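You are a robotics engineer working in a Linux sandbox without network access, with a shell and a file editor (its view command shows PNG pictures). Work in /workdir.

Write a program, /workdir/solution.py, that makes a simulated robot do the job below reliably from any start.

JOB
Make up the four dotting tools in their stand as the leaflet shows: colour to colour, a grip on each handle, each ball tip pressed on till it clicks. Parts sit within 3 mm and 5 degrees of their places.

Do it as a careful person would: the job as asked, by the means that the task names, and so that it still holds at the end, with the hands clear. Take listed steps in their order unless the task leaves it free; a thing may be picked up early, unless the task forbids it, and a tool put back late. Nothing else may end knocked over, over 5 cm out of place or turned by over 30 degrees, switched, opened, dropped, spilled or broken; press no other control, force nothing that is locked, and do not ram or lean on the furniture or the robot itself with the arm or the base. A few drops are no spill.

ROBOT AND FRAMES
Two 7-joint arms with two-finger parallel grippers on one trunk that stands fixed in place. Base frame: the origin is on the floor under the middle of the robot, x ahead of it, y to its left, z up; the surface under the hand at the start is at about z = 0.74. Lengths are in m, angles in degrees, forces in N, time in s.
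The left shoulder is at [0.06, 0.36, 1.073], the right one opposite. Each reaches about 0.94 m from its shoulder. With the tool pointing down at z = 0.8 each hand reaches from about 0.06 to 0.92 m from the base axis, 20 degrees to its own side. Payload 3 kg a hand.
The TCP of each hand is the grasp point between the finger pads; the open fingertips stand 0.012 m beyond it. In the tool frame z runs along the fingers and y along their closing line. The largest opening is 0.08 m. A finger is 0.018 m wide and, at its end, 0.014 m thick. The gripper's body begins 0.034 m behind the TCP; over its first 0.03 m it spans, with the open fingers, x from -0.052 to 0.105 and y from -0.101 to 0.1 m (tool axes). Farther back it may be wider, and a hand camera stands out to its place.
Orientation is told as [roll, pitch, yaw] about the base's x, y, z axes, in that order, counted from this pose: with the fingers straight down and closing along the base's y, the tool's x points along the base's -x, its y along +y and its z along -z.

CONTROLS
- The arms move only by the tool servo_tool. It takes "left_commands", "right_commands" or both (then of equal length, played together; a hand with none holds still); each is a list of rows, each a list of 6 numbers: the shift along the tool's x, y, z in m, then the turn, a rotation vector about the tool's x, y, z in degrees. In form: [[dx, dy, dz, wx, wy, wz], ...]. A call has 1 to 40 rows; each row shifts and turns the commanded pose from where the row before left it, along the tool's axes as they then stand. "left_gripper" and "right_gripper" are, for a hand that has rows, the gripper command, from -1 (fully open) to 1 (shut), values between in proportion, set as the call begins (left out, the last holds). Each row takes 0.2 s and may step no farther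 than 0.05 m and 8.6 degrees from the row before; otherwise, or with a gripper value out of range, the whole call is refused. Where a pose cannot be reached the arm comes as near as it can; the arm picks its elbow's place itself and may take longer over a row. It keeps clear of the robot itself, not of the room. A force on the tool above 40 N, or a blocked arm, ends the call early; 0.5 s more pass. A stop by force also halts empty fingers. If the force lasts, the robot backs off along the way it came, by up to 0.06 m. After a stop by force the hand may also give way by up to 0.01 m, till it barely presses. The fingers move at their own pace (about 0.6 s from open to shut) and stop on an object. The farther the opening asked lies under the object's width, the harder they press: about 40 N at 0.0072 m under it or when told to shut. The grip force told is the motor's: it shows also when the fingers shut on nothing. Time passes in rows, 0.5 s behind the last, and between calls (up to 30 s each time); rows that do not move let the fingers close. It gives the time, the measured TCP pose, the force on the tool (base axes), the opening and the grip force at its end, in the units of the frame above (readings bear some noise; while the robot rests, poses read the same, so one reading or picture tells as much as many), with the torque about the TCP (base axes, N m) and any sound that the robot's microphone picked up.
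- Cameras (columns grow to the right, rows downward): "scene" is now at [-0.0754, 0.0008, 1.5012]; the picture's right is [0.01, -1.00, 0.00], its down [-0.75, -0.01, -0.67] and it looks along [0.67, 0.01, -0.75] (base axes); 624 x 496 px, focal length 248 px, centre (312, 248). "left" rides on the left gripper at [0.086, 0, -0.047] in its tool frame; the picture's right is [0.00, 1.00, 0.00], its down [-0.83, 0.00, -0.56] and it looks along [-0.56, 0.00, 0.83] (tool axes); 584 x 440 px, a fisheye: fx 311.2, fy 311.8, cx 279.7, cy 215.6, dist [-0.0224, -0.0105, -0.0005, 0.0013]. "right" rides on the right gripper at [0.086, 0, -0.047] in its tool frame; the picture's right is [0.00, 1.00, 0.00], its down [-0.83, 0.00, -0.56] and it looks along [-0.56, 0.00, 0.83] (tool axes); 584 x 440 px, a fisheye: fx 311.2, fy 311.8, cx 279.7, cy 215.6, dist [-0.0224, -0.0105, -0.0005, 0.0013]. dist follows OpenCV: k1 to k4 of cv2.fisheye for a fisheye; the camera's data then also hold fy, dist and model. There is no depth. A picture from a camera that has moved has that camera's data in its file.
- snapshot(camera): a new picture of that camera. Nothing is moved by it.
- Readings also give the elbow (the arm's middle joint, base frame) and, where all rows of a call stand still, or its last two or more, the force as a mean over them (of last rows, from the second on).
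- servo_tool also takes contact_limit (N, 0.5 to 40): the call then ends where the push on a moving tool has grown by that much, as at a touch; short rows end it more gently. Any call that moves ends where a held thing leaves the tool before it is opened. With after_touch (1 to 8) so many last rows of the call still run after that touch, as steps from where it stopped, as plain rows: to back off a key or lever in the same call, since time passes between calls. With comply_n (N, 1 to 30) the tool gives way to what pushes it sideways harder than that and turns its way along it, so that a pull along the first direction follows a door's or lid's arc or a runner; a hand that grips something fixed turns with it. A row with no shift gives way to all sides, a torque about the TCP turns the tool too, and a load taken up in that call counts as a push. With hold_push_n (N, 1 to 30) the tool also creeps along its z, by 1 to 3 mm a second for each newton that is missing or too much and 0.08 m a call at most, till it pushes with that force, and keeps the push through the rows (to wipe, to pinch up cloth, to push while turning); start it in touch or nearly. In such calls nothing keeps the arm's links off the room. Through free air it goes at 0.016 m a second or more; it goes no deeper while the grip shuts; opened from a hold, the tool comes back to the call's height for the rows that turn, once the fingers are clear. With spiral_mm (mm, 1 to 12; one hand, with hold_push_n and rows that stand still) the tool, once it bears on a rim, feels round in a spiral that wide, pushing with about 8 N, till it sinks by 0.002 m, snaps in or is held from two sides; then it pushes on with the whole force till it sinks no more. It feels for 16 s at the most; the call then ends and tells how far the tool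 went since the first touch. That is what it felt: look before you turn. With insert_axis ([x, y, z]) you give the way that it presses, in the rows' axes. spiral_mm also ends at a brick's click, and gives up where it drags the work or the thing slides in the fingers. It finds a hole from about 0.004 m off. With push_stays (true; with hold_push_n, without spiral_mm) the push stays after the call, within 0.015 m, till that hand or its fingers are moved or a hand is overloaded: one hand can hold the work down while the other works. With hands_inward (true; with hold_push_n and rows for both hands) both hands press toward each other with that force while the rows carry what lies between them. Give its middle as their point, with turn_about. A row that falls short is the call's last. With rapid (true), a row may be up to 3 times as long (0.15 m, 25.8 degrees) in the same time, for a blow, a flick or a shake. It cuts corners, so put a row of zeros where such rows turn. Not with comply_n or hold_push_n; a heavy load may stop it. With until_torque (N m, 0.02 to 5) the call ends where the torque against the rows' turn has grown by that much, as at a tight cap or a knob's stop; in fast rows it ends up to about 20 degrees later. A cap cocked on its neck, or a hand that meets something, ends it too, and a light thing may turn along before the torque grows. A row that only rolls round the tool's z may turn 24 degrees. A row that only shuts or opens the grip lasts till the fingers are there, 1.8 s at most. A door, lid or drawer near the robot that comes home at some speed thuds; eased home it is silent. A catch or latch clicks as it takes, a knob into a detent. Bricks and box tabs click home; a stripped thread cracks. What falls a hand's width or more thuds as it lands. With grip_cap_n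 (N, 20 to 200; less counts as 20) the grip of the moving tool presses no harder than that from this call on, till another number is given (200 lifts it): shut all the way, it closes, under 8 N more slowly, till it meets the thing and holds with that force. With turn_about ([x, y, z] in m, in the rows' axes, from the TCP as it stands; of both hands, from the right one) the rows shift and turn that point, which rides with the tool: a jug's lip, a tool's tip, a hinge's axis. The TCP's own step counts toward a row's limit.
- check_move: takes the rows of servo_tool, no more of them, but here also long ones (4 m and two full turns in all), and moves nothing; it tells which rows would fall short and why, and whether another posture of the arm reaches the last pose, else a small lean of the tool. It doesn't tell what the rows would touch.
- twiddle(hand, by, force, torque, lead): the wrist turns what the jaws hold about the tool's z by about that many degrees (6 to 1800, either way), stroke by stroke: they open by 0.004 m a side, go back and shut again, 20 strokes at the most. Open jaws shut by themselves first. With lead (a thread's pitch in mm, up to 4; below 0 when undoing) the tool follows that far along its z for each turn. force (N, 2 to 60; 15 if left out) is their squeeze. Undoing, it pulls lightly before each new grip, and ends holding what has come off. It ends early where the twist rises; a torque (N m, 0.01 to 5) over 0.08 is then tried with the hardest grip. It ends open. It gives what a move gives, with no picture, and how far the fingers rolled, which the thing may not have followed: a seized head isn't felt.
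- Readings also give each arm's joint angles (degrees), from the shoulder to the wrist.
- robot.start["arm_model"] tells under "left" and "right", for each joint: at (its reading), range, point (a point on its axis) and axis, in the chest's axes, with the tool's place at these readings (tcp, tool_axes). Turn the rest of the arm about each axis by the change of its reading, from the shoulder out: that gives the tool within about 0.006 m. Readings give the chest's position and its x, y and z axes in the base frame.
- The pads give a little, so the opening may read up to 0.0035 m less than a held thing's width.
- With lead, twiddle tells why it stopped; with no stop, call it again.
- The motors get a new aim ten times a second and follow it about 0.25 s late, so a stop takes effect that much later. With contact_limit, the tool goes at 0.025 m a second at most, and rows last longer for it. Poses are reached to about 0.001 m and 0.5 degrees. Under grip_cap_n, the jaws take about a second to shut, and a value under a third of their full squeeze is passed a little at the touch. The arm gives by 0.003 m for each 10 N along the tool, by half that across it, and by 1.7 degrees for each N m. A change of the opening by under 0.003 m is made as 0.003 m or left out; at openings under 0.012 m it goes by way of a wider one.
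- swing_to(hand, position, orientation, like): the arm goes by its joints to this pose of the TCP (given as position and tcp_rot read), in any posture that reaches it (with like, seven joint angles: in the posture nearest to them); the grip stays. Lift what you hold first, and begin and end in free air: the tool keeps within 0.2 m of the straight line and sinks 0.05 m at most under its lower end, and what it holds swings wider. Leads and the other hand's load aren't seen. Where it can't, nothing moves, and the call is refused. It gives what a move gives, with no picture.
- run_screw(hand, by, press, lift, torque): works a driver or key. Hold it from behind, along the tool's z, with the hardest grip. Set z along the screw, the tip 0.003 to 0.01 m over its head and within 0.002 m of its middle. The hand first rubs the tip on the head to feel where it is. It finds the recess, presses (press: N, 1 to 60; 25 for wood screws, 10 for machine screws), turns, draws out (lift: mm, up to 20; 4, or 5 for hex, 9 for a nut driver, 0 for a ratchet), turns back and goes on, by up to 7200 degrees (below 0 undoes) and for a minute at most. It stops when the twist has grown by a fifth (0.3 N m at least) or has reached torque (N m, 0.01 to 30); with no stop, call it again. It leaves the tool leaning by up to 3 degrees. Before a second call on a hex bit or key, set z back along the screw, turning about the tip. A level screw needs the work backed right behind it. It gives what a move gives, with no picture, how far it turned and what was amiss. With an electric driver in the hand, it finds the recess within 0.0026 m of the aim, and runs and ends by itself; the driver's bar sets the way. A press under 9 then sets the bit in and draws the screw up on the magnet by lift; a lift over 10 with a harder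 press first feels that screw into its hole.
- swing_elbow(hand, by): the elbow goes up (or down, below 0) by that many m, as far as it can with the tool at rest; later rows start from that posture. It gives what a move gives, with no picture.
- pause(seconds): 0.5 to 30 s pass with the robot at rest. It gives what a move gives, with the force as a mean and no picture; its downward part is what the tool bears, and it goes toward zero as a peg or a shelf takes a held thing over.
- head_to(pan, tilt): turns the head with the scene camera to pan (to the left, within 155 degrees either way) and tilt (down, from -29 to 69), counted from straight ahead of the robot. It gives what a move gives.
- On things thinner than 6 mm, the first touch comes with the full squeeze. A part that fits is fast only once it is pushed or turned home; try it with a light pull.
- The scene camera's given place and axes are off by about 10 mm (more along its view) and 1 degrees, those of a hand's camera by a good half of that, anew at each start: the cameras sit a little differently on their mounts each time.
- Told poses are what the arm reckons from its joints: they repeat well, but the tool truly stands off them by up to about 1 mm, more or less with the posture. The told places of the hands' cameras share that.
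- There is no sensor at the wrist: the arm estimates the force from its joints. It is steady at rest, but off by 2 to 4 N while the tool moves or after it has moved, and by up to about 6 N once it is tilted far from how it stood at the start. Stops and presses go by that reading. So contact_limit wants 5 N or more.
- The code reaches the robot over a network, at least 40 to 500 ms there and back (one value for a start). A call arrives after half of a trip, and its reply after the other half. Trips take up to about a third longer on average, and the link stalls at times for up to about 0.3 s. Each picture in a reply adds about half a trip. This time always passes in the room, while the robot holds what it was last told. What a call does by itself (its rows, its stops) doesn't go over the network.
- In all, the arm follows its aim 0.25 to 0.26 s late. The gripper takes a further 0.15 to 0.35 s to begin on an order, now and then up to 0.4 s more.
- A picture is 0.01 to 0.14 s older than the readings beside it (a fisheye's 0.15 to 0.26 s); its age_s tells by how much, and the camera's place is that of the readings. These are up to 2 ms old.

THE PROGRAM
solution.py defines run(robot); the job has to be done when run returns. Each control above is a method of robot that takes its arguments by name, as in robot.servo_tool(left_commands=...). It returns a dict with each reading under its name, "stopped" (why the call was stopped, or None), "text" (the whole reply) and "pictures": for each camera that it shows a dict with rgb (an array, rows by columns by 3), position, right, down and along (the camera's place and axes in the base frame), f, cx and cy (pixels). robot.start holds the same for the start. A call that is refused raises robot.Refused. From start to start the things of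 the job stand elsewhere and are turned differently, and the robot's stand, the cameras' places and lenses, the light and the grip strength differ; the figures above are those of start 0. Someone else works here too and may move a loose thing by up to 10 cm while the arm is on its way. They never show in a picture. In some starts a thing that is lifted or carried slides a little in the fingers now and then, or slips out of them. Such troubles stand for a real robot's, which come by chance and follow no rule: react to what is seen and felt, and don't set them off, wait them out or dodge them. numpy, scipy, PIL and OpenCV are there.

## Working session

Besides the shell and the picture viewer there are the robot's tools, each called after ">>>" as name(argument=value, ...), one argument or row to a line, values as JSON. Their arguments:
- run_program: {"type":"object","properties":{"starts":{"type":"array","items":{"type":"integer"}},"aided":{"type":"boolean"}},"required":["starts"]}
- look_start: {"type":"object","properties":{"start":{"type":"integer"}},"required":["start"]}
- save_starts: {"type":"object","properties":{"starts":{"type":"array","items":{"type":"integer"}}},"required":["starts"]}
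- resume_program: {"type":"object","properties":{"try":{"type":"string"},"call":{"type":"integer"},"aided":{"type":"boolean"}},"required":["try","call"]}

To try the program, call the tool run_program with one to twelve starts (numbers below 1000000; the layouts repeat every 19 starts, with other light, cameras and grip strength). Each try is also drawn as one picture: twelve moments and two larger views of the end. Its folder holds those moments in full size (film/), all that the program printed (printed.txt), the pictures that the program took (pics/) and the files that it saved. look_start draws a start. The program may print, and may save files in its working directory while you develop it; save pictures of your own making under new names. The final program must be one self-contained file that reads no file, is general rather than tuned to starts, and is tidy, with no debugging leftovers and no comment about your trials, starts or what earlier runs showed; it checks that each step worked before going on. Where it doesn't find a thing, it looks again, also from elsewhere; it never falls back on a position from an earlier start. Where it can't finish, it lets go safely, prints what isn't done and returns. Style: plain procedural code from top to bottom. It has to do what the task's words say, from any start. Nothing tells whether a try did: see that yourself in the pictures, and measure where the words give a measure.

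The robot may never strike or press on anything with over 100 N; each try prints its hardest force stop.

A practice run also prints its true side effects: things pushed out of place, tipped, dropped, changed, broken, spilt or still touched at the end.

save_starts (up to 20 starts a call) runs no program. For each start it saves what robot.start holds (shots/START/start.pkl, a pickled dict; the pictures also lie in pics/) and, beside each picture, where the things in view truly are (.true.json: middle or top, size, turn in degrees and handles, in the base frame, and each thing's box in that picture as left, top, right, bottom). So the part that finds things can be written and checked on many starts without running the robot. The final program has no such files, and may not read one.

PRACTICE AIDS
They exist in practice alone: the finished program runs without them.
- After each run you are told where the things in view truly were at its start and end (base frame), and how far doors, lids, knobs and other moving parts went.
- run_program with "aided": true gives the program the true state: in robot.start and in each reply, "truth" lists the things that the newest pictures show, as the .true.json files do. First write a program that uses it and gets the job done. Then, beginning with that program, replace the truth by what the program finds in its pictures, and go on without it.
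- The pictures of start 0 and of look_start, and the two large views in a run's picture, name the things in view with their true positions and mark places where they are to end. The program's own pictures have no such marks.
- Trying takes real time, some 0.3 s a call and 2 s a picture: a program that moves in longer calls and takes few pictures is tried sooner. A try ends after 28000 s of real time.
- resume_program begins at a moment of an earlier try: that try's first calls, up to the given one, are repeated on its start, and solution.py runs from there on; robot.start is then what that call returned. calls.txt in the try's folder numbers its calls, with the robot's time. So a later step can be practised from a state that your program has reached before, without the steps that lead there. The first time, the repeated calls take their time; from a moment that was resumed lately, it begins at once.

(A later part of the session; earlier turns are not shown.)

```bash
cd /workdir; cat src/d_outline.py src/e_spot.py
```

```text
# ---------------------------------------------------------------- the parts' shapes, and fitting them to pictures
# A part is a dict: kind, colour, base (the middle of its lower end) and axis (toward its upper end).

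def profile(part):
    """The part's turned outline: rows of height, radius and whether the stretch up to the next row is painted."""
    if part["kind"] == "handle":
        rows = HANDLE
    elif part["kind"] == "grip":
        rows = GRIP
    else:
        radius = BALL_RADIUS[part["colour"]]
        rows = TIP + [(TIP_STEM + radius * (1 + np.sin(a)), radius * np.cos(a), 0) for a in np.radians(np.arange(-45, 91, 22.5))]
    return np.array(rows, float) * [0.001, 0.001, 1]


def length(part):
    return profile(part)[-1, 0]


def along(part, height):
    return part["base"] + height * part["axis"]


def across(axis, toward):
    """A frame whose z is the axis and whose x points as nearly as it can the given way."""
    x = unit(toward - axis * (toward @ axis))
    return np.column_stack([x, np.cross(axis, x), axis])


def outline(part, view):
    """Points on the part's edges as this view shows them, with the edges' directions and whether paint ends there."""
    shape = profile(part)
    frame = across(part["axis"], view["position"] - part["base"] + 1e-6)
    eye = (view["position"] - part["base"]) @ frame
    steps = np.diff(shape[:, :2], axis=0)
    normals = unit(np.column_stack([steps[:, 0], -steps[:, 1]]))
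    points, tangents, painted = [], [], []

    def facing(i, angle):
        return normals[i, 0] * (eye[0] * np.cos(angle) - shape[i, 1]) + normals[i, 1] * (eye[2] - shape[i, 0]) > 0

    for i, (height, radius, paint) in enumerate(shape[:-1]):
        if i > 0:
            angle = np.linspace(-np.pi, np.pi, max(8, int(radius / 0.0002)), endpoint=False)
            below, above = facing(i - 1, angle), facing(i, angle)
            angle = angle[(below != above) | (below & above & (shape[i - 1, 2] != paint))]
            points.append(np.column_stack([radius * np.cos(angle), radius * np.sin(angle), np.full(len(angle), height)]))
            tangents.append(np.column_stack([-np.sin(angle), np.cos(angle), np.zeros(len(angle))]))
            painted.append(np.full(len(angle), 1 in (paint, shape[i - 1, 2])))
        count = int(np.linalg.norm(steps[i]) / 0.0016)
        if count and normals[i, 0] > 0.1:
            cosine = (radius - normals[i, 1] * (eye[2] - height) / normals[i, 0]) / max(eye[0], 1e-6)
            for angle in np.arccos(cosine) * np.array([-1, 1]) if abs(cosine) < 1 else []:
                lift = np.array([[0, 0, 1], [np.cos(angle), np.sin(angle), 0]])
                points.append((shape[i, :2] + (np.arange(count)[:, None] + 0.5) / count * steps[i]) @ lift)
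                tangents.append(np.tile(unit(steps[i] @ lift), (count, 1)))
                painted.append(np.full(count, paint == 1))
    points, tangents, painted = (np.concatenate(column) for column in (points, tangents, painted))
    ray = points[:, None] + unit(eye - points)[:, None] * np.geomspace(0.0004, 0.08, 30)[:, None]
    inside = np.hypot(ray[..., 0], ray[..., 1]) < np.interp(ray[..., 2], shape[:, 0], shape[:, 1], 0, 0) - 0.0001
    points, tangents = part["base"] + points @ frame.T, tangents @ frame.T
    shown = ~inside.any(1) & ~hidden(view, points) & in_picture(view, project(view, points))
    if part.get("sunk"):
        shown &= (points - part["base"]) @ part["axis"] > part["sunk"]
    return points[shown], tangents[shown], painted[shown]


def hidden(view, points):
    """Which points lie behind a finger."""
    blocked = np.zeros(len(points), bool)
    for position, frame, opening in view["hands"]:
        start, way = (view["position"] - position) @ frame, (points - view["position"]) @ frame + 1e-9
        inner = opening / 2 - 0.001
        for side in (-1, 1):
            for low, high in (((-0.01, inner, -0.009), (0.01, inner + 0.016, 0.013)), ((-0.012, inner + 0.005, -0.04), (0.012, inner + 0.03, -0.005))):
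                cuts = np.sort([(np.multiply(corner, (1, side, 1)) - start) / way for corner in (low, high)], axis=0)
                enter, leave = cuts[0].max(1), cuts[1].min(1)
                blocked |= (enter < leave) & (enter < 1) & (leave > 0)
    return blocked


def edges_near(part, view, reach):
    """For each point of the outline, the likeliest edge within reach pixels: points, normals, pixels and strengths."""
    points, tangents, painted = outline(part, view)
    pixels = project(view, points)
    run = unit(project(view, points + 1e-4 * tangents) - pixels)
    normals = run[:, ::-1] * [1, -1]
    offsets = np.arange(-reach - 3, reach + 3.01, 0.5)
    line = pixels[:, None] + normals[:, None] * offsets[:, None]
    values = sum(sample(view["rgb"], line + run[:, None] * k) for k in (-1, 0, 1)) / 3
    contrast = np.linalg.norm(values[:, 7:-3] - values[:, 3:-7], axis=2) / (15 + np.linalg.norm(values, axis=2).mean(1, keepdims=True))
    if part["colour"]:
        paint = likeness(values, part["colour"])
        contrast = contrast * np.where(painted[:, None], 0.15 + np.abs(paint[:, 10:] - paint[:, :-10]), 1)
    offsets = offsets[5:-5]
    peak = (contrast[:, 1:-1] >= contrast[:, :-2]) & (contrast[:, 1:-1] >= contrast[:, 2:])
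    best = 1 + np.argmax(peak * np.sqrt(contrast[:, 1:-1]) * np.exp(-(offsets[1:-1] / reach) ** 2), axis=1)
    rows = np.arange(len(points))
    before, top, after = (contrast[rows, best + k] for k in (-1, 0, 1))
    shift = offsets[best] + np.clip(0.25 * (after - before) / (2 * top - before - after + 1e-6), -0.25, 0.25)
    strength = peak[rows, best - 1] * top ** 2 / (top ** 2 + 0.08 ** 2)
    return points, normals, pixels + normals * shift[:, None], strength, shift


def fit_part(views, guess, sideways, spread, pivot=0.0, starts=((0, 0, 0, 0, 0),)):
    """Moves a guessed part till its outline lies on the pictures' edges.

    spread tells how far off the guess may be: sideways, across that, along the axis (m, at the height pivot),
    and in its lean sideways and across that (radians). The result's "match" is the share of its outline that shows.
    """
    frame, spread = across(guess["axis"], sideways), np.array(spread, float)

    def posed(x):
        shift = x * spread
        axis = unit(frame @ np.r_[shift[3:], 1])
        return dict(guess, base=along(guess, pivot) + frame @ shift[:3] - pivot * axis, axis=axis)

    fits = []
    for start in starts:
        x = np.array(start, float)
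        for reach in (7, 5, 4, 3, 2, 2):
            part, slopes, gaps, strengths = posed(x), [], [], []
            for view in views:
                points, normals, _, strength, shift = edges_near(part, view, reach)
                arm = points - along(part, pivot)
                moves = [np.tile(frame[:, k], (len(points), 1)) for k in range(3)] + [np.cross(frame[:, 1], arm), np.cross(arm, frame[:, 0])]
                slopes.append(np.column_stack([((project(view, points + 1e-5 * m) - project(view, points)) * normals).sum(1) / 1e-5 for m in moves]))
                gaps.append(shift)
                strengths.append(strength)
            slopes, gaps, strengths = np.concatenate(slopes) * spread, np.concatenate(gaps), np.concatenate(strengths)
            step = np.zeros(5)
            for scale in (reach, reach / 2, reach / 4):
                weight = strengths / (1 + ((gaps - slopes @ step) / scale) ** 2) ** 2 / EDGE_NOISE ** 2
                step = np.linalg.solve(slopes.T @ (weight[:, None] * slopes) + np.eye(5), slopes.T @ (weight * gaps) - x)
            x = x + step
        match = (strengths * np.exp(-(gaps - slopes @ step) ** 2)).sum() / max(len(gaps), 20)
        fits.append(dict(posed(x), match=match, stray=np.linalg.norm(x)))
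    return max(fits, key=lambda fit: fit["match"] - 0.003 * fit["stray"] ** 2)

EDGE_NOISE = 1.5
HANDLE = [(0, 0, 1), (0, 5.1, 1), (1.4, 6.5, 1), (61.8, 6.5, 1), (62.1, 6.2, 1), (62.1, 4.6, 0), (91.1, 4.6, 0),
          (92.4, 3.6, 0), (92.4, 3.1, 2), (100.3, 2.9, 2), (101, 2.2, 2), (101, 0, 2)]
GRIP = [(0, 0, 2), (0, 4.9, 0), (0, 8.8, 0), (28.8, 8.8, 0), (28.8, 4.9, 2), (28.8, 0, 2)]
TIP = [(0, 0, 2), (0, 3.5, 1), (0, 7.1, 1), (16.6, 7.1, 1), (16.6, 6.2, 0), (23, 2.0, 0), (33.7, 1.0, 0)]
TIP_STEM = 33.8
BALL_RADIUS = {"red": 1.5, "yellow": 2.5, "green": 4, "blue": 6}

# ---------------------------------------------------------------- spotting loose parts

def upright(kind, colour, place, floor=TABLE + 0.003):
    return dict(kind=kind, colour=colour, base=np.r_[place[:2], floor], axis=UP)


def lying(kind, colour, place, middle, yaw, height):
    return dict(kind=kind, colour=colour, base=np.r_[place[:2], height] - middle * heading(yaw), axis=heading(yaw))


def is_upright(part):
    return part["axis"][2] > 0.7


def middle(part):
    return along(part, length(part) / 2)


def paint_guesses(view, kind, colour, around, half):
    """Guesses from patches of that colour which have about the size of a handle's body or a tip's collar."""
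    grid = plane_grid(np.r_[around[:2], TABLE + 0.013], half, 0.001)
    pixels = project(view, grid)
    patches = (likeness(sample(view["rgb"], pixels), colour) > 0.4) & in_picture(view, pixels)
    patches = cv2.morphologyEx(patches.astype(np.uint8), cv2.MORPH_CLOSE, np.ones((3, 3)))
    count, labels, stats, _ = cv2.connectedComponentsWithStats(patches)
    low, high = (350, 2200) if kind == "handle" else (35, 600)
    guesses = []
    for label in range(1, count):
        if not low < stats[label, cv2.CC_STAT_AREA] < high:
            continue
        points = grid[labels == label]
        centre = points.mean(0)
        sizes, directions = np.linalg.eigh(np.cov(points[:, :2].T))
        if kind == "handle" and 0.04 < np.sqrt(12 * sizes[1]) < 0.09:
            guesses += [lying(kind, colour, centre, 0.031, bearing(directions[:, 1]) + flip, centre[2] + 0.002) for flip in (0, 180)]
        elif kind == "tip" and np.sqrt(12 * sizes[1]) < 0.04:
            guesses.append(upright(kind, colour, centre, TABLE + 0.005))
    return guesses


def ring_guesses(view, around, half):
    """Guesses from grey rings with a dark middle, as the top of a standing grip is."""
    grid = plane_grid(np.r_[around[:2], TABLE + 0.033], half, 0.001)
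    pixels = project(view, grid)
    top = sample(view["rgb"], pixels)
    grey, tone = np.log(top.min(2) + 8), np.log(top.max(2) + 8)
    ring = [cv2.warpAffine(grey, np.c_[np.eye(2), 6.8 * heading(a)[:2]], grey.shape) for a in range(0, 360, 30)]
    strength = (np.sort(ring, axis=0)[1] - cv2.GaussianBlur(tone, (0, 0), 1.8)) * in_picture(view, pixels, 12)
    peaks = np.argwhere((strength == cv2.dilate(strength, np.ones((11, 11)))) & (strength > 0.12))
    peaks = sorted(peaks, key=lambda p: -strength[tuple(p)])[:16]
    return [upright("grip", None, grid[tuple(p)], TABLE + 0.004) for p in peaks]


def fit_loose(views, guess, slack):
    """Fits a part that stands or lies by itself, from a guess that may be off by slack."""
    if is_upright(guess):
        sideways, spread = heading(0), [slack, slack, 0.003, 0.006, 0.006]
        nudges = [(0, 0, 0, 0, 0), (1, 0, 0, 0, 0), (-1, 0, 0, 0, 0), (0, 1, 0, 0, 0), (0, -1, 0, 0, 0)]
    else:
        sideways, spread = np.cross(UP, guess["axis"]), [slack, 0.005, slack, slack / length(guess) * 2, 0.01]
        nudges = [(0, 0, 0, 0, 0), (0, 0, 1, 0, 0), (0, 0, -1, 0, 0), (0, -1.5, 0, 0, 0)]
    return fit_part(views, guess, sideways, spread, length(guess) / 3, nudges)


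def spot(view, kind, colour, around, half):
    """The loose parts of this sort that the view seems to show near a place, the clearest first."""
    guesses = ring_guesses(view, around, half) if kind == "grip" else paint_guesses(view, kind, colour, around, half)
    fits = [fit_loose([view], guess, 0.003) for guess in guesses]
    return sorted(fits, key=lambda fit: -fit["match"])
```

```bash
cd /workdir; cat src/f_motion.py; cat dev.py build.sh
```

```text
# ---------------------------------------------------------------- moving the arms
# A hand's pose is (position, [roll, pitch, yaw]). Yaw is counted on past 180, so it also tells how the wrist is wound.

class Setback(Exception):
    """A step did not work."""


def axes(angles):
    return Rotation.from_euler("xyz", angles, degrees=True).as_matrix() * [-1, 1, -1]


def angles_of(frame):
    return Rotation.from_matrix(frame * [-1, 1, -1]).as_euler("xyz", degrees=True)


def measured(hand):
    angles = np.array(S["reply"][hand + "_tcp_rot"], float)
    if hand in S["aim"]:
        angles[2] += 360 * np.round((S["aim"][hand][1][2] - angles[2]) / 360)
    return np.array(S["reply"][hand + "_position"], float), angles


def opening_of(hand):
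    return S["reply"][hand + "_grip_width"]


def rows_between(start, goal, step):
    """Rows that carry the wrist along a straight line while the tool turns, each with the pose it leads to."""
    (p0, a0), (p1, a1) = start, goal
    z0, z1 = axes(a0)[:, 2], axes(a1)[:, 2]
    count = int(max(1, np.ceil(np.linalg.norm(p1 - p0) / step), np.ceil(np.abs(a1 - a0).max() / 8)))
    while True:
        rows, last, last_frame = [], p0, axes(a0)
        for share in np.arange(1, count + 1) / count:
            angles = a0 + share * (a1 - a0)
            frame = axes(angles)
            position = p0 + share * (p1 - p0) + WRIST_BACK * (frame[:, 2] - z0 - share * (z1 - z0)) * [1, 1, 0]
            row = np.r_[(position - last) @ last_frame, np.degrees(Rotation.from_matrix(last_frame.T @ frame).as_rotvec())]
            rows.append((row, (position, angles)))
            last, last_frame = position, frame
        if all(np.linalg.norm(row[:3]) <= 1.001 * step and np.linalg.norm(row[3:]) <= 8.3 for row, _ in rows):
            return rows
        count += 1


def move(hand, poses, opening=None, step=0.035, **feel):
    """Goes through the poses. With options for feeling, tells whether it was stopped; without, a stop is a setback."""
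    rows, last = [], S["aim"][hand]
    for position, angles in poses:
        goal = np.array(position, float), np.array(angles, float)
        rows += rows_between(last, goal, step)
        last = goal
    for first in range(0, len(rows), 40):
        batch = rows[first:first + 40]
        order = {hand + "_commands": [row.tolist() for row, _ in batch]}
        if opening is not None:
            order[hand + "_gripper"] = float(1 - opening / 0.04)
        reply = S["reply"] = S["robot"].servo_tool(**order, **feel)
        frame = axes(reply[hand + "_tcp_rot"])
        S["aim"][hand] = min((pose for _, pose in batch), key=lambda pose: np.linalg.norm(axes(pose[1]) - frame))
        wanted, reached = batch[-1][1], measured(hand)
        short = not feel and np.linalg.norm(reached[0] - wanted[0]) > 0.005
        if reply["stopped"] or short or "hold_push_n" in feel:
            S["aim"][hand] = reached
        else:
            S["aim"][hand] = wanted if feel else tuple(w + 0.25 * (r - w) for w, r in zip(wanted, reached))
        if reply["stopped"]:
            if not feel:
                raise Setback(f"the {hand} hand was stopped: {reply['stopped']}")
            return True
    if not feel and np.linalg.norm(reached[0] - wanted[0]) > 0.02:
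        raise Setback(f"the {hand} hand did not get there")
    return False


def shift(hand, by, **options):
    position, angles = S["aim"][hand]
    return move(hand, [(position + by, angles)], **options)


def set_jaws(hand, opening):
    move(hand, [S["aim"][hand]] * 3, opening)


def settle(hand, position, angles):
    """Goes to a nearby pose and takes out what the joints' friction leaves."""
    move(hand, [(position, angles)], step=0.012)
    for _ in range(3):
        error = position - measured(hand)[0]
        if np.linalg.norm(error[:2]) < 0.0005:
            break
        shift(hand, error, grip_cap_n=200)


def travel(hand, position, angles, opening=None, height=CRUISE):
    """Goes up, over and down, and comes to rest there."""
    here, turned = S["aim"][hand]
    level = max(height, min(here[2], position[2]))
    poses = [(np.r_[here[:2], level], turned)] if here[2] < level - 0.001 else []
    poses += [(np.r_[position[:2], max(level, position[2])], angles), (position, angles), (position, angles)]
    move(hand, poses, opening)


def park(hand):
    place = PARKED * [1, SIDE[hand], 1]
    if np.linalg.norm(S["aim"][hand][0] - place) > 0.02:
        travel(hand, place, [0, 0, 0], height=0.96)


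def swing_back(hand):
    """Parks an arm by its joints, out of a posture that straight moves do not get it out of."""
    place = PARKED * [1, SIDE[hand], 1]
    try:
        S["reply"] = S["robot"].swing_to(hand=hand, position=place.tolist(), orientation=[0, 0, 0], like=PARKED_JOINTS)
    except S["robot"].Refused as refusal:
        print(f"The {hand} arm cannot be parked: {refusal}")
    else:
        S["aim"][hand] = place, np.zeros(3)
        S["aim"][hand] = measured(hand)


def look(hand):
    view = make_view(S["robot"].snapshot(camera=hand)["pictures"][hand], S["mount"][hand])
    view["hands"] = [(measured(h)[0], axes(measured(h)[1]), opening_of(h)) for h in SIDE]
    return view


def to_tool(hand, part):
    position, angles = measured(hand)
    return dict(part, base=(part["base"] - position) @ axes(angles), axis=part["axis"] @ axes(angles))


def to_room(hand, part):
    position, angles = measured(hand)
    return dict(part, base=position + axes(angles) @ part["base"], axis=axes(angles) @ part["axis"])


# ---------------------------------------------------------------- choosing poses

def shoulder(hand):
    return np.array([0.06, 0.36 * SIDE[hand], 1.073])


def strain(hand, position, angles):
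    """How awkward a pose is for the arm with its elbow up: infinite beyond its reach or its wrist's range."""
    frame = axes(angles)
    tool = frame[:, 2]
    span = position - WRIST_BACK * tool - shoulder(hand)
    distance = np.linalg.norm(span) - 0.08
    bend = np.arccos(np.clip((distance ** 2 + FOREARM ** 2 - UPPER_ARM ** 2) / (2 * distance * FOREARM), -1, 1)) + 0.21
    forearm = across(unit(span), -UP) @ [np.sin(bend), 0, np.cos(bend)]
    outward = across(tool, forearm)[:, 0]
    reach = np.linalg.norm(span - WRIST_OFFSET * outward)
    wrist_bend = np.degrees(np.arccos(forearm @ tool))
    wound = -SIDE[hand] * np.degrees(np.arctan2(outward @ frame[:, 1], -outward @ frame[:, 0]))
    wound += 360 * np.round(((angles[2] - bearing(span)) * SIDE[hand] - wound) / 360)
    if not 0.24 < reach < 0.712 or not -200 < wound < 110:
        return np.inf
    return ((max(0, reach - 0.67) / 0.025) ** 2 + (max(0, 20 - wrist_bend) / 12) ** 2
            + (max(0, wound - 70, -160 - wound) / 22) ** 2 + abs(wound) / 200)


def post(place, top, radius):
    """An upright obstacle, as a column of balls (x, y, z, radius)."""
    return [[place[0], place[1], z, radius] for z in np.arange(top - 0.7 * radius, TABLE, -0.006)]


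def stand_posts(skip=None):
    """The stand, and what stands in it but for one colour, as obstacles."""
    stand = S["stand"]
    balls = [[*on_stand(stand, np.array([x, y, -0.008])), 0.008]
             for x in np.linspace(-0.118, 0.118, 21) for y in np.linspace(-0.038, 0.026, 6)]
    for colour, kinds in S["fitted"].items():
        if kinds and colour != skip:
            top = seated(kinds[-1] if "tip" in kinds else "handle", colour)
            balls += post(top["base"], along(top, length(top))[2], 0.008)
    return balls


def pose_cost(hand, position, angles, balls):
    """The strain of a pose, and more where the hand comes near an obstacle; infinite where it would touch one."""
    cost = strain(hand, position, angles)
    if cost == np.inf:
        return cost
    centres = (balls[:, :3] - position) @ axes(angles)
    gap = min((np.linalg.norm(np.maximum(0, np.maximum(low - centres, centres - high)), axis=1) - balls[:, 3]).min()
              for low, high in HAND_BOXES)
    return cost + (max(0, 0.012 - gap) / 0.005) ** 2 if gap > 0.002 else np.inf


def best_yaw(hand, base, hold, balls):
    """The cheapest pose in which a part held like this stands upright with its base at that place: cost and pose."""
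    balls = np.array(balls)
    poses = [upright_pose(base, hold, yaw) for yaw in range(-252, 253, 6)]
    return min(((pose_cost(hand, *pose, balls), pose) for pose in poses), key=lambda option: option[0])


def upright_pose(base, hold, yaw):
    x, y, z = hold["axis"] * [-1, 1, -1]
    angles = np.array([np.degrees(np.arctan2(y, z)), -np.degrees(np.arctan2(x, np.hypot(y, z))), yaw])
    return base - axes(angles) @ hold["base"], angles


def top_hold(kind, tilt):
    """A standing part in the tool's frame, when it is taken from above with the camera raised by tilt."""
    axis = axes([0, tilt, 0])[2]
    fingertips = 0.012 * np.cos(np.radians(tilt)) + 0.009 * np.sin(np.radians(tilt))
    return dict(base=-max(GRASP_HEIGHT[kind], fingertips + 0.002) * axis, axis=axis)


def seated(kind, colour):
    """The part as it is to end."""
    part = dict(kind=kind, colour=None if kind == "grip" else colour, base=hole(S["stand"], colour) + UP * SEAT[kind], axis=UP)
    return dict(part, sunk=0.002 - SEAT[kind]) if kind == "handle" else part


def placing_costs(kind, colour):
    """For each hand and tilt of its hold, the cost of seating this part."""
    base, balls = seated(kind, colour)["base"], stand_posts(colour)
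    return {(hand, tilt): best_yaw(hand, base, top_hold(kind, tilt), balls)[0] + tilt / 15 for hand in SIDE for tilt in TILTS}



# ---- development logging
import pickle, sys, traceback, builtins
LOG, OUT = [], []
def note(*a):
    OUT.append('%6.1f ' % S['reply']['t'] + ' '.join(map(str, a)))
def print(*a):
    builtins.print('%.0f' % S['reply']['t'], *[str(x)[:170] for x in a]); note('PRINT', *a)
def r_(v, k=1000, n=1): return np.round(np.asarray(v, float) * k, n).tolist()
def chain(k=2): return '<'.join(f.name for f in traceback.extract_stack()[:-k][::-1][:4] if f.name not in ('<lambda>', '<listcomp>', '<genexpr>'))
class Spy:
    def __init__(s, r): s.r = r; s.start = r.start; s.Refused = r.Refused
    def __getattr__(s, name):
        def call(**k):
            r = getattr(s.r, name)(**k)
            if name == 'snapshot':
                LOG.append(dict(tag=chain(3), hand=k['camera'], pic=r['pictures'][k['camera']], truth=r.get('truth'), t=S['reply']['t'],
                                mount=S['mount'].get(k['camera']), hold=S['hold'], stand=S['stand'], fitted={c: list(v) for c, v in S['fitted'].items()},
                                pose={h: (S['reply'][h + '_position'], S['reply'][h + '_tcp_rot'], S['reply'][h + '_grip_width']) for h in SIDE}))
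                note('PIC', len(LOG) - 1, k['camera'], LOG[-1]['tag'])
                if r.get('truth') and S['hold']:
                    p = to_room(S['hold']['hand'], S['hold']); c = [t for t in r['truth'] if p['kind'] in t['name'] and 'tray' not in t['name']]
                    if c:
                        t = min(c, key=lambda t: np.linalg.norm(t['centre'] - middle(p))); note('TRUTH held err', r_(middle(p) - t['centre']), 'tilt', t['tilt'])
            else:
                ex = [l[:150] for l in r['text'].split('\n') if l and not l.startswith(('t:', 'left_', 'right_', 'chest', 'head', 'stops so far'))]
                h = 'left' if 'left_commands' in k or k.get('hand') == 'left' else 'right'
                if name == 'check_move': note('check', ex)
                else: OUT.append('%6.1f   %s %s %s %s j%s F%s w%s %s %s' % (r['t'], name[:5], h[0], r_(r[h + '_position']), r[h + '_tcp_rot'], r_(r[h + '_joint angles'], 1, 0), r[h + '_contact_force'], r_(r[h + '_grip_width']), chain(), ex or ''))
            return r
        return call
def _wrap(name, show):
    f = globals()[name]
    def g(*a, **k):
        r = f(*a, **k)
        note(name.upper(), show(r, *a, **k)); return r
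    globals()[name] = g
def _p(p): return '%s %s base%s axis%s m=%.2f s=%.1f' % (p['kind'], p['colour'], r_(p['base']), r_(p['axis'], 57.3), p.get('match', -1), p.get('stray', -1))
def _fp(r, views, guess, *a, **k): return chain() + ' n%d ' % len(views) + _p(r) + ' d' + str(r_(r['base'] - guess['base']))
_fit_part = fit_part
def fit_part(views, guess, *a, **k):
    r = _fit_part(views, guess, *a, **k)
    if 'spot' not in chain(): note('FIT', _fp(r, views, guess))
    return r
_wrap('spot', lambda r, v, kind, c, *a: '%s %s ' % (kind, c) + str([(r_(middle(p), 1000, 0), round(p['match'], 2), is_upright(p)) for p in r[:6]]).replace('np.float64', '').replace('np.', ''))
_wrap('solve_mount', lambda r, *a: '%s %s stand %s misfit %.2f' % (r_(r[0][:3]), r_(r[0][3:], 57.3, 2), np.round(r[1], 4), r[2]))
_wrap('fit_stand', lambda r, *a: r and '%s %.2f n=%d' % (r_(r[0][:3]), r[0][3], len(r[1])))
_wrap('choose_grasp', lambda r, *a: r)
_wrap('check_hold', lambda r, *a: _p(S['hold']))
_wrap('height_over_seat', lambda r, *a: r_(r))
_wrap('shows_seated', lambda r, *a: r)
_fit_on = fit_on
def fit_on(kind, colour):
    note('=====', kind, colour); return _fit_on(kind, colour)
_run = run
def run(robot):
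    try: _run(Spy(robot))
    finally:
        pickle.dump(LOG, open('log.pkl', 'wb')); open('out.txt', 'w').write('\n'.join(OUT))
#!/bin/bash
cd /workdir; cat src/*.py > solution.py
if [ "$1" != final ]; then cat dev.py >> solution.py; fi
python3 -m pyflakes solution.py 2>/dev/null; python3 -c "import solution" && echo built
```

```bash
cd /workdir; cat src/g_job.py
```

```text
# ---------------------------------------------------------------- finding things

def lookouts(near):
    """Views over the table, from the nearest to that place on."""
    for place in sorted(LOOKOUTS, key=lambda place: np.linalg.norm(place - near[:2])):
        hand = "left" if place[1] > 0 else "right"
        if S["hold"] and np.linalg.norm(place - shoulder(S["hold"]["hand"])[:2]) < 0.8:
            hand = S["hold"]["hand"]
        park(OTHER[hand])
        travel(hand, np.r_[place, 0.96 if not S["hold"] else 0.98], [0, 15, 0], height=0.96)
        yield look(hand), place


def view_stand_from(hand, place, swing, aside, height):
    """A view of the stand from about over it, with the hand turned by swing and set aside."""
    park(OTHER[hand])
    way = (place - shoulder(hand)) * [1, 1, 0]
    position = place - unit(way) * max(0, np.linalg.norm(way) - 0.75) + aside * np.cross(UP, unit(way))
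    travel(hand, np.r_[position[:2], height], [0, 0, bearing(way) + swing], height=height)
    return look(hand)


def search_stand(hand, near):
    for view, place in lookouts(near):
        guess = stand_guess(view, place, 0.35)
        if guess is not None:
            found = find_stand(view_stand_from(hand, guess[:3], 0, 0, 0.98 if S["hold"] else CRUISE), guess, 0.15)
            if found:
                S["stand"] = found[0]
                return
    raise Setback("the stand is not to be found")


def track_stand(view):
    found = fit_stand(view, S["stand"]) or find_stand(view, S["stand"], 0.25)
    if found:
        S["stand"] = found[0]
    return bool(found)


def calibrate(hand):
    """Learns from the stand's dots how this hand's camera sits on its mount."""
    for _ in range(3):
        sightings = []
        for swing, aside in ((-65, 0), (0, 0.05), (0, -0.05), (65, 0)):
            view = view_stand_from(hand, S["stand"][:3], swing, aside, 0.9)
            found = find_stand(view, S["stand"], 0.25)
            if found:
                sightings.append((view, found[1], found[2]))
        if len(sightings) == 4:
            mount, stand, misfit = solve_mount(sightings, found[0])
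            if misfit < 0.6:
                S["mount"][hand], S["stand"] = mount, stand
                return
        search_stand(hand, S["stand"][:3])
    raise Setback(f"the {hand} camera's views of the stand do not agree")


def over_stand(point, margin):
    x, y, _ = (point - S["stand"][:3]) @ turn(UP * np.radians(S["stand"][3]))
    return abs(x) < 0.125 + margin and abs(y + 0.006) < 0.04 + margin


def sightings_of(kind, colour):
    """Loose parts of this sort as they come into view, each with the other small parts round it as obstacles."""
    for view, place in lookouts(S["seen"][kind]):
        for part in spot(view, kind, colour, place, 0.26):
            if part["match"] > GLIMPSE[kind] and not over_stand(middle(part), 0):
                sorts = [("grip", None)] + [("tip", other) for other in COLOURS]
                others = [other for sort in sorts for other in spot(view, *sort, middle(part), 0.15)
                          if other["match"] > GLIMPSE[other["kind"]] and np.linalg.norm((middle(other) - middle(part))[:2]) > 0.012]
                yield part, [ball for other in others for ball in post(other["base"], along(other, length(other))[2], 0.008)]


# ---------------------------------------------------------------- picking up

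def lying_grasp(part, yaw):
    position = along(part, BODY_GRASP)
    return np.r_[position[:2], max(position[2] + 0.0035, TABLE + 0.014)], np.array([0, 0, yaw])


def grasp_pose(part, tilt, yaw):
    if is_upright(part):
        return upright_pose(part["base"], top_hold(part["kind"], tilt), yaw)
    return lying_grasp(part, yaw + (bearing(part["axis"]) - yaw + 180) % 360 - 180)


def choose_grasp(part, colour, balls):
    """The hand, tilt and yaw that take this part most cheaply toward its seat."""
    placing, balls = placing_costs(part["kind"], colour), balls + stand_posts()
    options = []
    for hand in SIDE:
        if is_upright(part):
            for tilt in TILTS:
                cost, pose = best_yaw(hand, part["base"], top_hold(part["kind"], tilt), balls)
                options.append((cost + min(placing[hand, tilt], RELAY_COST + tilt / 15), hand, tilt, pose[1][2]))
        else:
            onward = min([RELAY_COST] + [placing[OTHER[hand], tilt] for tilt in TILTS])
            for yaw in bearing(part["axis"]) + np.array([-360, 0, 360]):
                options.append((pose_cost(hand, *lying_grasp(part, yaw), np.array(balls)) + onward, hand, 0, yaw))
    cost, *grasp = min(options)
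    return grasp if cost < np.inf else None


def take(hand, part, tilt, yaw):
    """Comes down on a sighted part, measuring it on the way, and lifts it. False if it is not there after all."""
    kind = part["kind"]
    park(OTHER[hand])
    position, angles = grasp_pose(part, tilt, yaw)
    travel(hand, np.r_[position[:2], max(0.905, position[2] + 0.1)], angles, OPEN)
    views = [look(hand)]
    part = fit_loose(views, part, 0.004)
    if part["match"] < GLIMPSE[kind]:
        return False
    position, angles = grasp_pose(part, tilt, yaw)
    above = position + UP * 0.045
    if move(hand, [(np.r_[position[:2], S["aim"][hand][0][2]], angles), (above, angles), (above, angles)], step=0.025):
        raise Setback("something is in the hand's way")
    views.append(look(hand))
    part = fit_loose(views, part, 0.002)
    if min(fit_still(view, part)["match"] for view in views) < GLIMPSE[kind] or part["stray"] > 5:
        return False
    S["seen"][kind] = middle(part)
    position, angles = grasp_pose(part, tilt, yaw)
    settle(hand, position + UP * 0.036, angles)
    if shift(hand, position - measured(hand)[0], step=0.005, contact_limit=10):
        raise Setback(f"the fingers met something beside the {kind}")
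    views.append(look(hand))
    part = fit_loose(views, part, 0.001)
    if fit_still(views[-1], part)["match"] < GLIMPSE[kind]:
        return False
    close_on(hand, part)
    shift(hand, UP * 0.05, step=0.02)
    return True


def fit_still(view, part):
    return fit_part([view], part, view["frame"][:, 0], [0.0004, 0.0004, 0.0004, 0.004, 0.004], length(part) / 2)


def close_on(hand, part):
    """Shuts the fingers, checks the width, and notes how the part sits between them."""
    set_jaws(hand, 0)
    hold = to_tool(hand, part)
    height = -hold["base"] @ hold["axis"]
    width = 2 * np.interp(min(height, 0.01) if part["kind"] == "tip" else height, *profile(part)[:, :2].T)
    if not width - 0.003 < opening_of(hand) < width + 0.001:
        set_jaws(hand, OPEN)
        raise Setback(f"the fingers missed the {part['kind']}")
    grasped, axis = along(hold, height) * [1, 0, 1], unit(hold["axis"] * [1, 0, 1])
    S["hold"] = dict(kind=part["kind"], colour=part["colour"], hand=hand, base=grasped - height * axis, axis=axis)


def pick_up(kind, colour):
    for part, balls in sightings_of(kind, None if kind == "grip" else colour):
        grasp = choose_grasp(part, colour, balls)
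        if grasp:
            if take(grasp[0], part, *grasp[1:]):
                return
            rise(grasp[0])
    raise Setback(f"no {kind} was found that a hand can take")


def rise(hand):
    height = S["aim"][hand][0][2]
    if height < CRUISE:
        shift(hand, UP * (CRUISE - height))


def check_hold(view):
    """Measures the held part again, and follows it if it has slid."""
    hold = S["hold"]
    hand = hold["hand"]
    if opening_of(hand) < 0.002:
        raise Setback(f"the {hold['kind']} has slipped out")
    part, pivot = to_room(hand, hold), -hold["base"] @ hold["axis"]
    sideways = np.cross(axes(measured(hand)[1])[:, 1], part["axis"])
    kept = fit_part([view], part, sideways, [0.0004, 0.0004, 0.0005, 0.006, 0.005], pivot)
    nudges = [sign * np.eye(5)[k] for k in (0, 2, 3) for sign in (-1, 1)] + [np.zeros(5)]
    slid = fit_part([view], part, sideways, [0.003, 0.0005, 0.004, 0.07, 0.01], pivot, nudges)
    S["hold"] = to_tool(hand, slid if slid["match"] > kept["match"] + 0.12 else kept)


# ---------------------------------------------------------------- passing a part on

def hand_over(tilt):
    """One hand holds a handle out by its body, pin slanting up; the other takes it by the neck."""
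    giver = S["hold"]["hand"]
    taker, side = OTHER[giver], SIDE[giver]
    meeting = np.array([np.clip(S["stand"][0] - 0.1, 0.5, 0.62), 0, CRUISE])
    offered = np.array([0, -45, -90 * side])
    park(taker)
    travel(giver, meeting, offered)
    check_hold(look(giver))
    part = to_room(giver, S["hold"])
    angles = angles_of(across(-part["axis"], -heading(0)) @ turn([0, np.radians(tilt), 0]))
    travel(taker, along(part, 0.2), angles, OPEN, height=0.96)
    views = []
    for gap, slack in ((0.055, 0.002), (0.025, 0.001), (0, 0.001)):
        pose = along(part, GRASP_HEIGHT["handle"] + gap), angles
        move(taker, [pose, pose], step=0.02)
        views.append(look(taker))
        nudges = [np.zeros(5)] + [sign * np.eye(5)[k] for k in range(3) for sign in (-1, 1)]
        part = fit_part(views, part, heading(0), [slack, slack, slack, 0.008, 0.015], 0.06, nudges)
        if part["match"] < GLIMPSE["handle"]:
            raise Setback("the handle is not where it was held out")
    close_on(taker, part)
    set_jaws(giver, 0.035)
    shift(giver, -0.06 * axes(offered)[:, 2])
    check_hold(look(taker))
    park(giver)


def free_spot(hand):
    """A bare patch of the table that both hands reach."""
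    for _ in range(2):
        view, place = next(lookouts(np.array([0.62, 0.0])))
        spots = [np.array([x, y, TABLE]) for x in np.arange(0.46, 0.78, 0.02) for y in np.arange(-0.16, 0.17, 0.02)]
        options = []
        for spot_ in spots:
            cost = sum(strain(h, spot_ + UP * 0.02, np.zeros(3)) for h in SIDE)
            if cost < np.inf and not over_stand(spot_, 0.075):
                pixels = project(view, plane_grid(spot_, 0.065, 0.002))
                patch = cv2.medianBlur(np.log(sample(view["rgb"], pixels) + 8), 5)
                edges = np.abs(cv2.morphologyEx(patch, cv2.MORPH_GRADIENT, np.ones((3, 3)))).max(2) > 0.12
                options.append((100 * (edges | ~in_picture(view, pixels)).mean() + cost, tuple(spot_)))
        if options:
            return np.array(min(options)[1])
    raise Setback("there is no free spot on the table")


def set_down():
    """Puts the held part on the table, where either hand can take it."""
    hand = S["hold"]["hand"]
    place = free_spot(hand)
    check_hold(look(hand))
    hold = S["hold"]
    if abs(hold["axis"][2]) > 0.5:
        position, angles = best_yaw(hand, place, hold, stand_posts())[1]
    else:
        position, angles = place + [-0.018, 0, 0.012], np.zeros(3)
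    travel(hand, position + UP * 0.012, angles)
    shift(hand, -UP * 0.018, step=0.003, contact_limit=6)
    S["seen"][hold["kind"]] = place
    let_go(hand)


def let_go(hand):
    set_jaws(hand, OPEN)
    S["hold"] = None
    position, angles = S["aim"][hand]
    move(hand, [(position + UP * 0.06, angles)] * 2, step=0.02)


# ---------------------------------------------------------------- seating a part

def fit_in_stand(views, kind, colour):
    """Fits a part where it should sit in the stand, with the play that it has there."""
    part = seated(kind, colour)
    if kind == "handle":
        return fit_part(views, part, heading(0), [0.0004, 0.0004, 0.001, 0.012, 0.012], 0.014)
    nudges = [(0, 0, k, 0, 0) for k in (0, 1, 2)]
    return fit_part(views, part, heading(0), [0.001, 0.001, 0.0025, 0.01, 0.01], 0, nudges)


def height_over_seat(hand, colour):
    return (to_room(hand, S["hold"])["base"] - seated(S["hold"]["kind"], colour)["base"])[2]


def line_up(hand, colour, yaw):
    """Brings the held part just over its hole or pin, by what the camera shows of both."""
    kind, views = S["hold"]["kind"], []
    while len(views) < 2:
        before = hole(S["stand"], colour)
        base = before + UP * (ENTRY[kind] + 0.02 if views else 0.12)
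        position, angles = upright_pose(base, S["hold"], yaw)
        if views:
            move(hand, [(np.r_[position[:2], S["aim"][hand][0][2]], angles), (position, angles), (position, angles)], step=0.025)
        else:
            travel(hand, position, angles, height=max(CRUISE, position[2]))
        views.append(look(hand))
        check_hold(views[-1])
        if not track_stand(views[-1]) and len(views) == 1:
            search_stand(hand, before)
        if np.linalg.norm(hole(S["stand"], colour) - before) > 0.012:
            raise Setback("the stand has been moved")
    target = hole(S["stand"], colour)
    if kind != "handle":
        below = fit_in_stand(views, KINDS[KINDS.index(kind) - 1], colour)
        if below["match"] < GLIMPSE[below["kind"]]:
            raise Setback(f"the {colour} {below['kind']} does not show in the stand")
        target = np.r_[along(below, length(below))[:2], target[2]]
    settle(hand, *upright_pose(target + UP * (ENTRY[kind] + 0.004), S["hold"], yaw))


def feel_for_hole(hand):
    axis = -axes(S["aim"][hand][1])[2]
    move(hand, [S["aim"][hand]] * 3, hold_push_n=8, spiral_mm=4, insert_axis=axis.tolist())


def slide_home(hand, colour):
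    """Lowers a handle into its hole or a grip down a handle's neck, till it rests."""
    for attempt in range(4):
        if attempt == 2:
            feel_for_hole(hand)
        else:
            shift(hand, -UP * (height_over_seat(hand, colour) + 0.003), step=0.004, contact_limit=8)
        if height_over_seat(hand, colour) < 0.004:
            return
    raise Setback(f"the {S['hold']['kind']} does not go down")


def press_home(hand, colour):
    """Sets a tip on its pin and presses it on, little by little, till it clicks."""
    shift(hand, -UP * (height_over_seat(hand, colour) + 0.003), step=0.004, contact_limit=8)
    if height_over_seat(hand, colour) > 0.008:
        feel_for_hole(hand)
    for _ in range(8):
        if "snap" in S["reply"]["text"]:
            return
        if S["reply"][hand + "_contact_force"][2] > 22:
            break
        shift(hand, -UP * 0.002, step=0.002, grip_cap_n=200)
    raise Setback("the tip does not click")


def seat(colour, yaw):
    hand, kind = S["hold"]["hand"], S["hold"]["kind"]
    park(OTHER[hand])
    line_up(hand, colour, yaw)
    if kind == "tip":
        press_home(hand, colour)
    else:
        slide_home(hand, colour)
    let_go(hand)
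    if not shows_seated(look(hand), kind, colour):
        raise Setback(f"the {kind} does not show in its place")


def shows_seated(view, kind, colour):
    track_stand(view)
    fit = fit_in_stand([view], kind, colour)
    return fit["match"] > GLIMPSE[kind] and abs((fit["base"] - seated(kind, colour)["base"])[2]) < 0.003


# ---------------------------------------------------------------- the job

def bring(kind, colour):
    """Takes a part from wherever it is, passing it on as needed, and seats it."""
    for _ in range(8):
        hold = S["hold"]
        if not hold:
            pick_up(kind, colour)
            continue
        hand = hold["hand"]
        if abs(hold["axis"][2]) > 0.5:
            cost, pose = best_yaw(hand, seated(kind, colour)["base"], hold, stand_posts(colour))
            if cost < 2 * RELAY_COST:
                return seat(colour, pose[1][2])
        else:
            placing = placing_costs(kind, colour)
            cost, tilt = min((placing[OTHER[hand], tilt], tilt) for tilt in TILTS)
            if cost < RELAY_COST:
                hand_over(tilt)
                continue
        set_down()
    raise Setback(f"neither hand can bring the {kind} to its place")


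def recover():
    """After a setback: frees the hands and notes what they still hold."""
    S["reply"] = S["robot"].pause(seconds=1.5)
    if S["hold"] and opening_of(S["hold"]["hand"]) < 0.002:
        S["seen"][S["hold"]["kind"]] = measured(S["hold"]["hand"])[0]
        S["hold"] = None
    for hand in sorted(SIDE, key=lambda hand: -measured(hand)[0][2]):
        position, angles = S["aim"][hand]
        try:
            if not S["hold"] or S["hold"]["hand"] != hand:
                set_jaws(hand, OPEN)
            shift(hand, -0.04 * axes(angles)[:, 2] if position[2] > 0.9 else UP * 0.04, step=0.01)
            park(hand)
        except Setback:
            swing_back(hand)


def fit_on(kind, colour):
    for _ in range(5):
        try:
            bring(kind, colour)
            S["fitted"][colour].append(kind)
            return
        except Setback as setback:
            print(f"{colour} {kind}: {setback}")
            recover()
    if S["hold"]:
        set_down()


def run(robot):
    S.clear()
    S.update(robot=robot, reply=robot.start, aim={}, hold=None, stand=None, mount={hand: np.zeros(6) for hand in SIDE},
             fitted={colour: [] for colour in COLOURS}, seen={kind: PARKED * [1, 1 if kind == "handle" else -1, 1] for kind in KINDS})
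    for hand in SIDE:
        S["aim"][hand] = measured(hand)
    try:
        for hand in ("right", "left"):
            park(hand)
        search_stand("left", np.array([0.62, 0.05]))
        for hand in SIDE:
            calibrate(hand)
        for step, kind in enumerate(KINDS):
            for colour in sorted(COLOURS, key=lambda colour: -np.linalg.norm(hole(S["stand"], colour) - shoulder("right"))):
                if len(S["fitted"][colour]) == step:
                    fit_on(kind, colour)
    except Setback as setback:
        print("Stopped:", setback)
    recover()
    missing = [f"{colour} {kind}" for colour in COLOURS for kind in KINDS if kind not in S["fitted"][colour]]
    print("Not done: " + ", ".join(missing) if missing else "All four tools are made up.")
```

```bash
cd /workdir; for f in lib.py data.py show.py t5.py fk.py st1.py st3.py; do echo "## $f"; cat $f; done; ls runs | tail -30; df -h /workdir | tail -1
```

```text
## lib.py
import glob
for f in sorted(glob.glob('/workdir/src/*.py')): exec(compile(open(f).read(),f,'exec'))
from data import *
import time
RUNS=sorted(glob.glob('/workdir/runs/00[789]*'))
def tru(e,name):
    L=[t for t in e['truth'] if t['name']==name]
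    return L[0] if L else None
MOUNT=pickle.load(open('/workdir/mounts.pkl','rb'))
def vw(d,e): return make_view(e['pic'],MOUNT[d,e['hand']])
def side(v,p,ax,s0,s1,w=0.014,res=0.0001,raw=None):
    n=unit(np.cross(ax,p+ax*(s0+s1)/2-v['position']))
    P=p+np.arange(s1,s0,-res)[:,None,None]*ax+np.arange(-w,w,res)[None,:,None]*n
    uv=project(v,P).astype('float32')
    im=cv2.remap(v['rgb'] if raw is None else raw,uv[...,0],uv[...,1],cv2.INTER_CUBIC).astype('float32')
    return 255*(np.clip(im,0,255)/255)**0.7
def axes_(a): return Rotation.from_euler('xyz',a,degrees=True).as_matrix()@np.diag([-1.,1,-1])
def vw(d,e):
    v=make_view(e['pic'],MOUNT[d,e['hand']])
    v['hands']=[(np.array(p),axes_(a),w) for p,a,w in e['pose'].values()]
    return v
def draw(v,parts,s=3,pad=25,box=None):
    P=[project(v,outline(p,v)[0]) for p in parts];A=np.concatenate(P)
    if box is None:
        lo=np.maximum(A.min(0)-pad,0).astype(int);hi=(A.max(0)+pad).astype(int)
    else: lo,hi=np.array(box[:2]),np.array(box[2:])
    im=v['rgb'][lo[1]:hi[1],lo[0]:hi[0]];im=255*(im/max(120,np.percentile(im,99))).clip(0,1)**0.7
    im=cv2.resize(im,None,fx=s,fy=s,interpolation=cv2.INTER_CUBIC).clip(0,255).astype('uint8')
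    for p,c in zip(P,[(255,0,255),(0,255,255),(255,255,0)]*9):
        for q in p: cv2.circle(im,tuple(np.round(((q-lo+.5)*s-.5)*16).astype(int)),14,c,-1,cv2.LINE_AA,4)
    return im
def truepart(t):
    n=t['name'];kind='handle' if 'handle' in n else 'grip' if 'grip' in n else 'tip'
    p=dict(kind=kind,colour=None if kind=='grip' else n.split()[0])
    p['axis']=UP*np.cos(np.radians(t['tilt']))+heading(t['yaw']-90)*np.sin(np.radians(t['tilt']))
    p['base']=np.array(t['centre'])-p['axis']*length(p)/2
    return p
def nearest(e,name,p=None):
    if p is None: p=np.array(e['pose'][e['hand']][0])
    L=[t for t in e['truth'] if t['name']==name]
    return min(L,key=lambda t:np.linalg.norm(np.array(t['centre'])-p)) if L else None
np.set_printoptions(precision=2,suppress=True,linewidth=200)
def lv(e):
    v=make_view(e['pic'],e['mount']); v['hands']=[(np.array(p),axes(a),w) for p,a,w in e['pose'].values()]; return v
def held(e):
    p,a,_=e['pose'][e['hold']['hand']]; h=e['hold']; return dict(h,base=np.array(p)+axes(a)@h['base'],axis=axes(a)@h['axis'])
## data.py
import pickle,glob,numpy as np,cv2
from PIL import Image,ImageDraw
def log(d): return pickle.load(open(d+'/log.pkl','rb'))
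def grid(ims,cols=3,scale=1.0,out='pics/a.png',labels=None):
    ims=[Image.fromarray(np.clip(i,0,255).astype('uint8')).convert('RGB') for i in ims]
    ims=[i.resize((int(i.width*scale),int(i.height*scale)),Image.BICUBIC) for i in ims]
    if labels:
        for i,l in zip(ims,labels): ImageDraw.Draw(i).text((3,3),str(l),fill=(255,255,0))
    w=max(i.width for i in ims);h=max(i.height for i in ims)
    M=Image.new('RGB',(w*cols,h*((len(ims)+cols-1)//cols)))
    for k,i in enumerate(ims): M.paste(i,((k%cols)*w,(k//cols)*h))
    M.save(out)
## show.py
import sys,re
d,t0,t1=sys.argv[1],float(sys.argv[2]),float(sys.argv[3])
pat=sys.argv[4] if len(sys.argv)>4 else None
for l in open(f'runs/{d}/out.txt'):
    t=float(l.split()[0])
    if t0<=t<=t1:
        l=re.sub(r'"(left|right) joints allow[^"]*",? ?','',l.rstrip()).replace('[]','').replace(', ',',').replace('.0,',',').replace('.0]',']').replace('fit_part<','').replace('move<','')
        if pat is None or re.search(pat,l): print(l[:230])
## t5.py
from lib import *
rng=np.random.default_rng(0)
R={};bad=[]
ST=[(0,0,0,0,0)]+[tuple(s*np.eye(5)[k]) for k in (0,2,3) for s in (-1,1)]
for d in RUNS:
    L=log(d)
    for i,e in enumerate(L):
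        tag,_,name=e['tag'].partition(' ')
        if tag not in ('lift','near','taken','carried','above'): continue
        t=nearest(e,name);g=truepart(t);p,a,w=e['pose'][e['hand']];T=axes_(a);p=np.array(p)
        if w<0.003: continue
        if tag in('carried','taken'):
            g['axis']=-axes_([0,-45,-90])[:,0];g['base']=np.array(t['centre'])-g['axis']*0.0505
        elif t['tilt']<5: g['axis']=UP;g['base']=np.array(t['centre'])-UP*length(g)/2
        v=vw(d,e);piv=(p-g['base'])@g['axis']
        F=across(g['axis'],np.cross(T[:,1],g['axis']))
        n=rng.normal(size=3)*[0.0015,0.002,0.035]
        ax=unit(g['axis']+F[:,0]*n[2]);g2=dict(g,axis=ax,base=along(g,piv)+F[:,0]*n[0]+F[:,2]*n[1]-piv*ax)
        f=fit_part([v],g2,F[:,0],[0.003,0.001,0.004,0.07,0.01],piv,ST)
        s=0.08 if tag in('carried',) or (tag=='lift' and g['kind']=='handle') else 0
        r=np.r_[(along(f,s)-along(g,s))@F*1000,np.degrees((f['axis']-g['axis'])@F[:,:2]),f['match']]
        R.setdefault((g['kind'],tag),[]).append(r)
        if np.abs(r[:3]).max()>3.5: bad.append((d[-6:],i,e['tag'],r))
for k,v in R.items():
    v=np.array(v);print(k,len(v),'mean',v.mean(0),'sd',v.std(0),'max',np.abs(v).max(0)[:5],'minmatch %.2f'%v[:,5].min())
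print(len(bad))
for b in bad[:15]: print(*b)
## fk.py
import pickle,numpy as np,re,glob
from scipy.spatial.transform import Rotation as R
M=pickle.load(open('shots/12/start.pkl','rb'))['arm_model']
def fk(hand,q):
    m=M[hand]; P=np.array(m['point']+[m['tcp']],float); A=np.array(m['axis'],float); T=np.array(m['tool_axes']).T
    for i in range(7):
        r=R.from_rotvec(A[i]*np.radians(q[i]-m['at'][i])).as_matrix()
        P[i+1:]=(P[i+1:]-P[i])@r.T+P[i]; A[i+1:]=A[i+1:]@r.T; T=r@T
    return P+[0,0,1.0732],A,T
def rows(d):
    for l in open(f'runs/{d}/out.txt'):
        m=re.match(r'\s*([\d.]+)\s+(servo|swing) (l|r) (\[.*?\]) (\[.*?\]) j(\[.*?\]) F(\[.*?\]) w(\S+) (\S+)',l)
        if m: yield float(m[1]),{'l':'left','r':'right'}[m[3]],np.array(eval(m[4])),eval(m[5]),eval(m[6]),m[9],l
if __name__=='__main__':
    np.set_printoptions(precision=3,suppress=True)
    for q in ([-38,48,70,134,-17,9,-56],[-42,66,75,115,-38,29,-50],[-44,51,73,119,-10,27,-68],[-6,6,0,126,0,49,-6]):
        P,A,T=fk('right',q); print(q,'j3',P[2],'elbow',P[3],'wrist',P[4],'j7',P[6],'tcp',P[7])
    for d in sorted(glob.glob('runs/011*')):
        d=d[5:]; best=[]
        for t,h,p,a,q,tag,l in rows(d):
            P,A,T=fk(h,q)
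            if h=='right': best.append((P[3][1].round(3),P[3].round(2).tolist(),t,tag))
        print(d,min(best))
## st1.py
import sys,glob,re,numpy as np
for d in sorted(glob.glob('runs/%s*'%sys.argv[1])):
    txt=open(d+'/out.txt').read(); res=[]
    for sec in re.split(r'===== ',txt)[1:]:
        if not sec.startswith('tip'): continue
        H=[float(x) for x in re.findall(r'HEIGHT_OVER_SEAT (\S+)',sec)]
        P=re.findall(r'servo . \[\S+ \S+ (\S+)\].*? F\[\S+ \S+ (\S+)\].*?press_home(.*)',sec)
        n=next((i for i,p in enumerate(P) if 'snap' in p[2]),None)
        if n is None or n==0: res.append('%s none'%H[:2]); continue
        res.append('h%.1f n%d F%s drop%.1f tot%.1f F%s'%(H[1],n,P[n-1][1],float(P[0][0])-float(P[n-1][0]),float(P[0][0])-float(P[n][0]),P[n][1]))
    print(d[5:],' | '.join(res))
## st3.py
from fk import *
import sys
for d in sorted(glob.glob('runs/%s*'%sys.argv[1])):
    cur={}; res=[]
    for t,h,p,a,q,tag,l in rows(d[5:]):
        w=float(re.search(r' w(\S+)',l)[1])
        if 'close_on' in tag: cur[h]=[(t,w)]
        elif h in cur:
            if w>25:
                W=np.array([x[1] for x in cur[h]])
                if np.ptp(W)>0.15: res.append('%.0f:%s'%(cur[h][0][0],' '.join('%g'%x for i,x in enumerate(W) if i==0 or x!=W[i-1])))
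                del cur[h]
            else: cur[h].append((t,w))
    print(d[5:],res)
008_start13
008_start16
008_start2
008_start9
009_start1
009_start1007
009_start2008
009_start30010
009_start4
009_start40011
009_start5
009_start50012
009_start6
009_start600014
009_start700015
009_start800018
010_start3
010_start7
011_start10
011_start11
011_start12
011_start14
011_start15
011_start18
011_start19
011_start20
011_start21
011_start3
011_start36
011_start8
/dev/vda        252G  5.7G   76G   7% /
```

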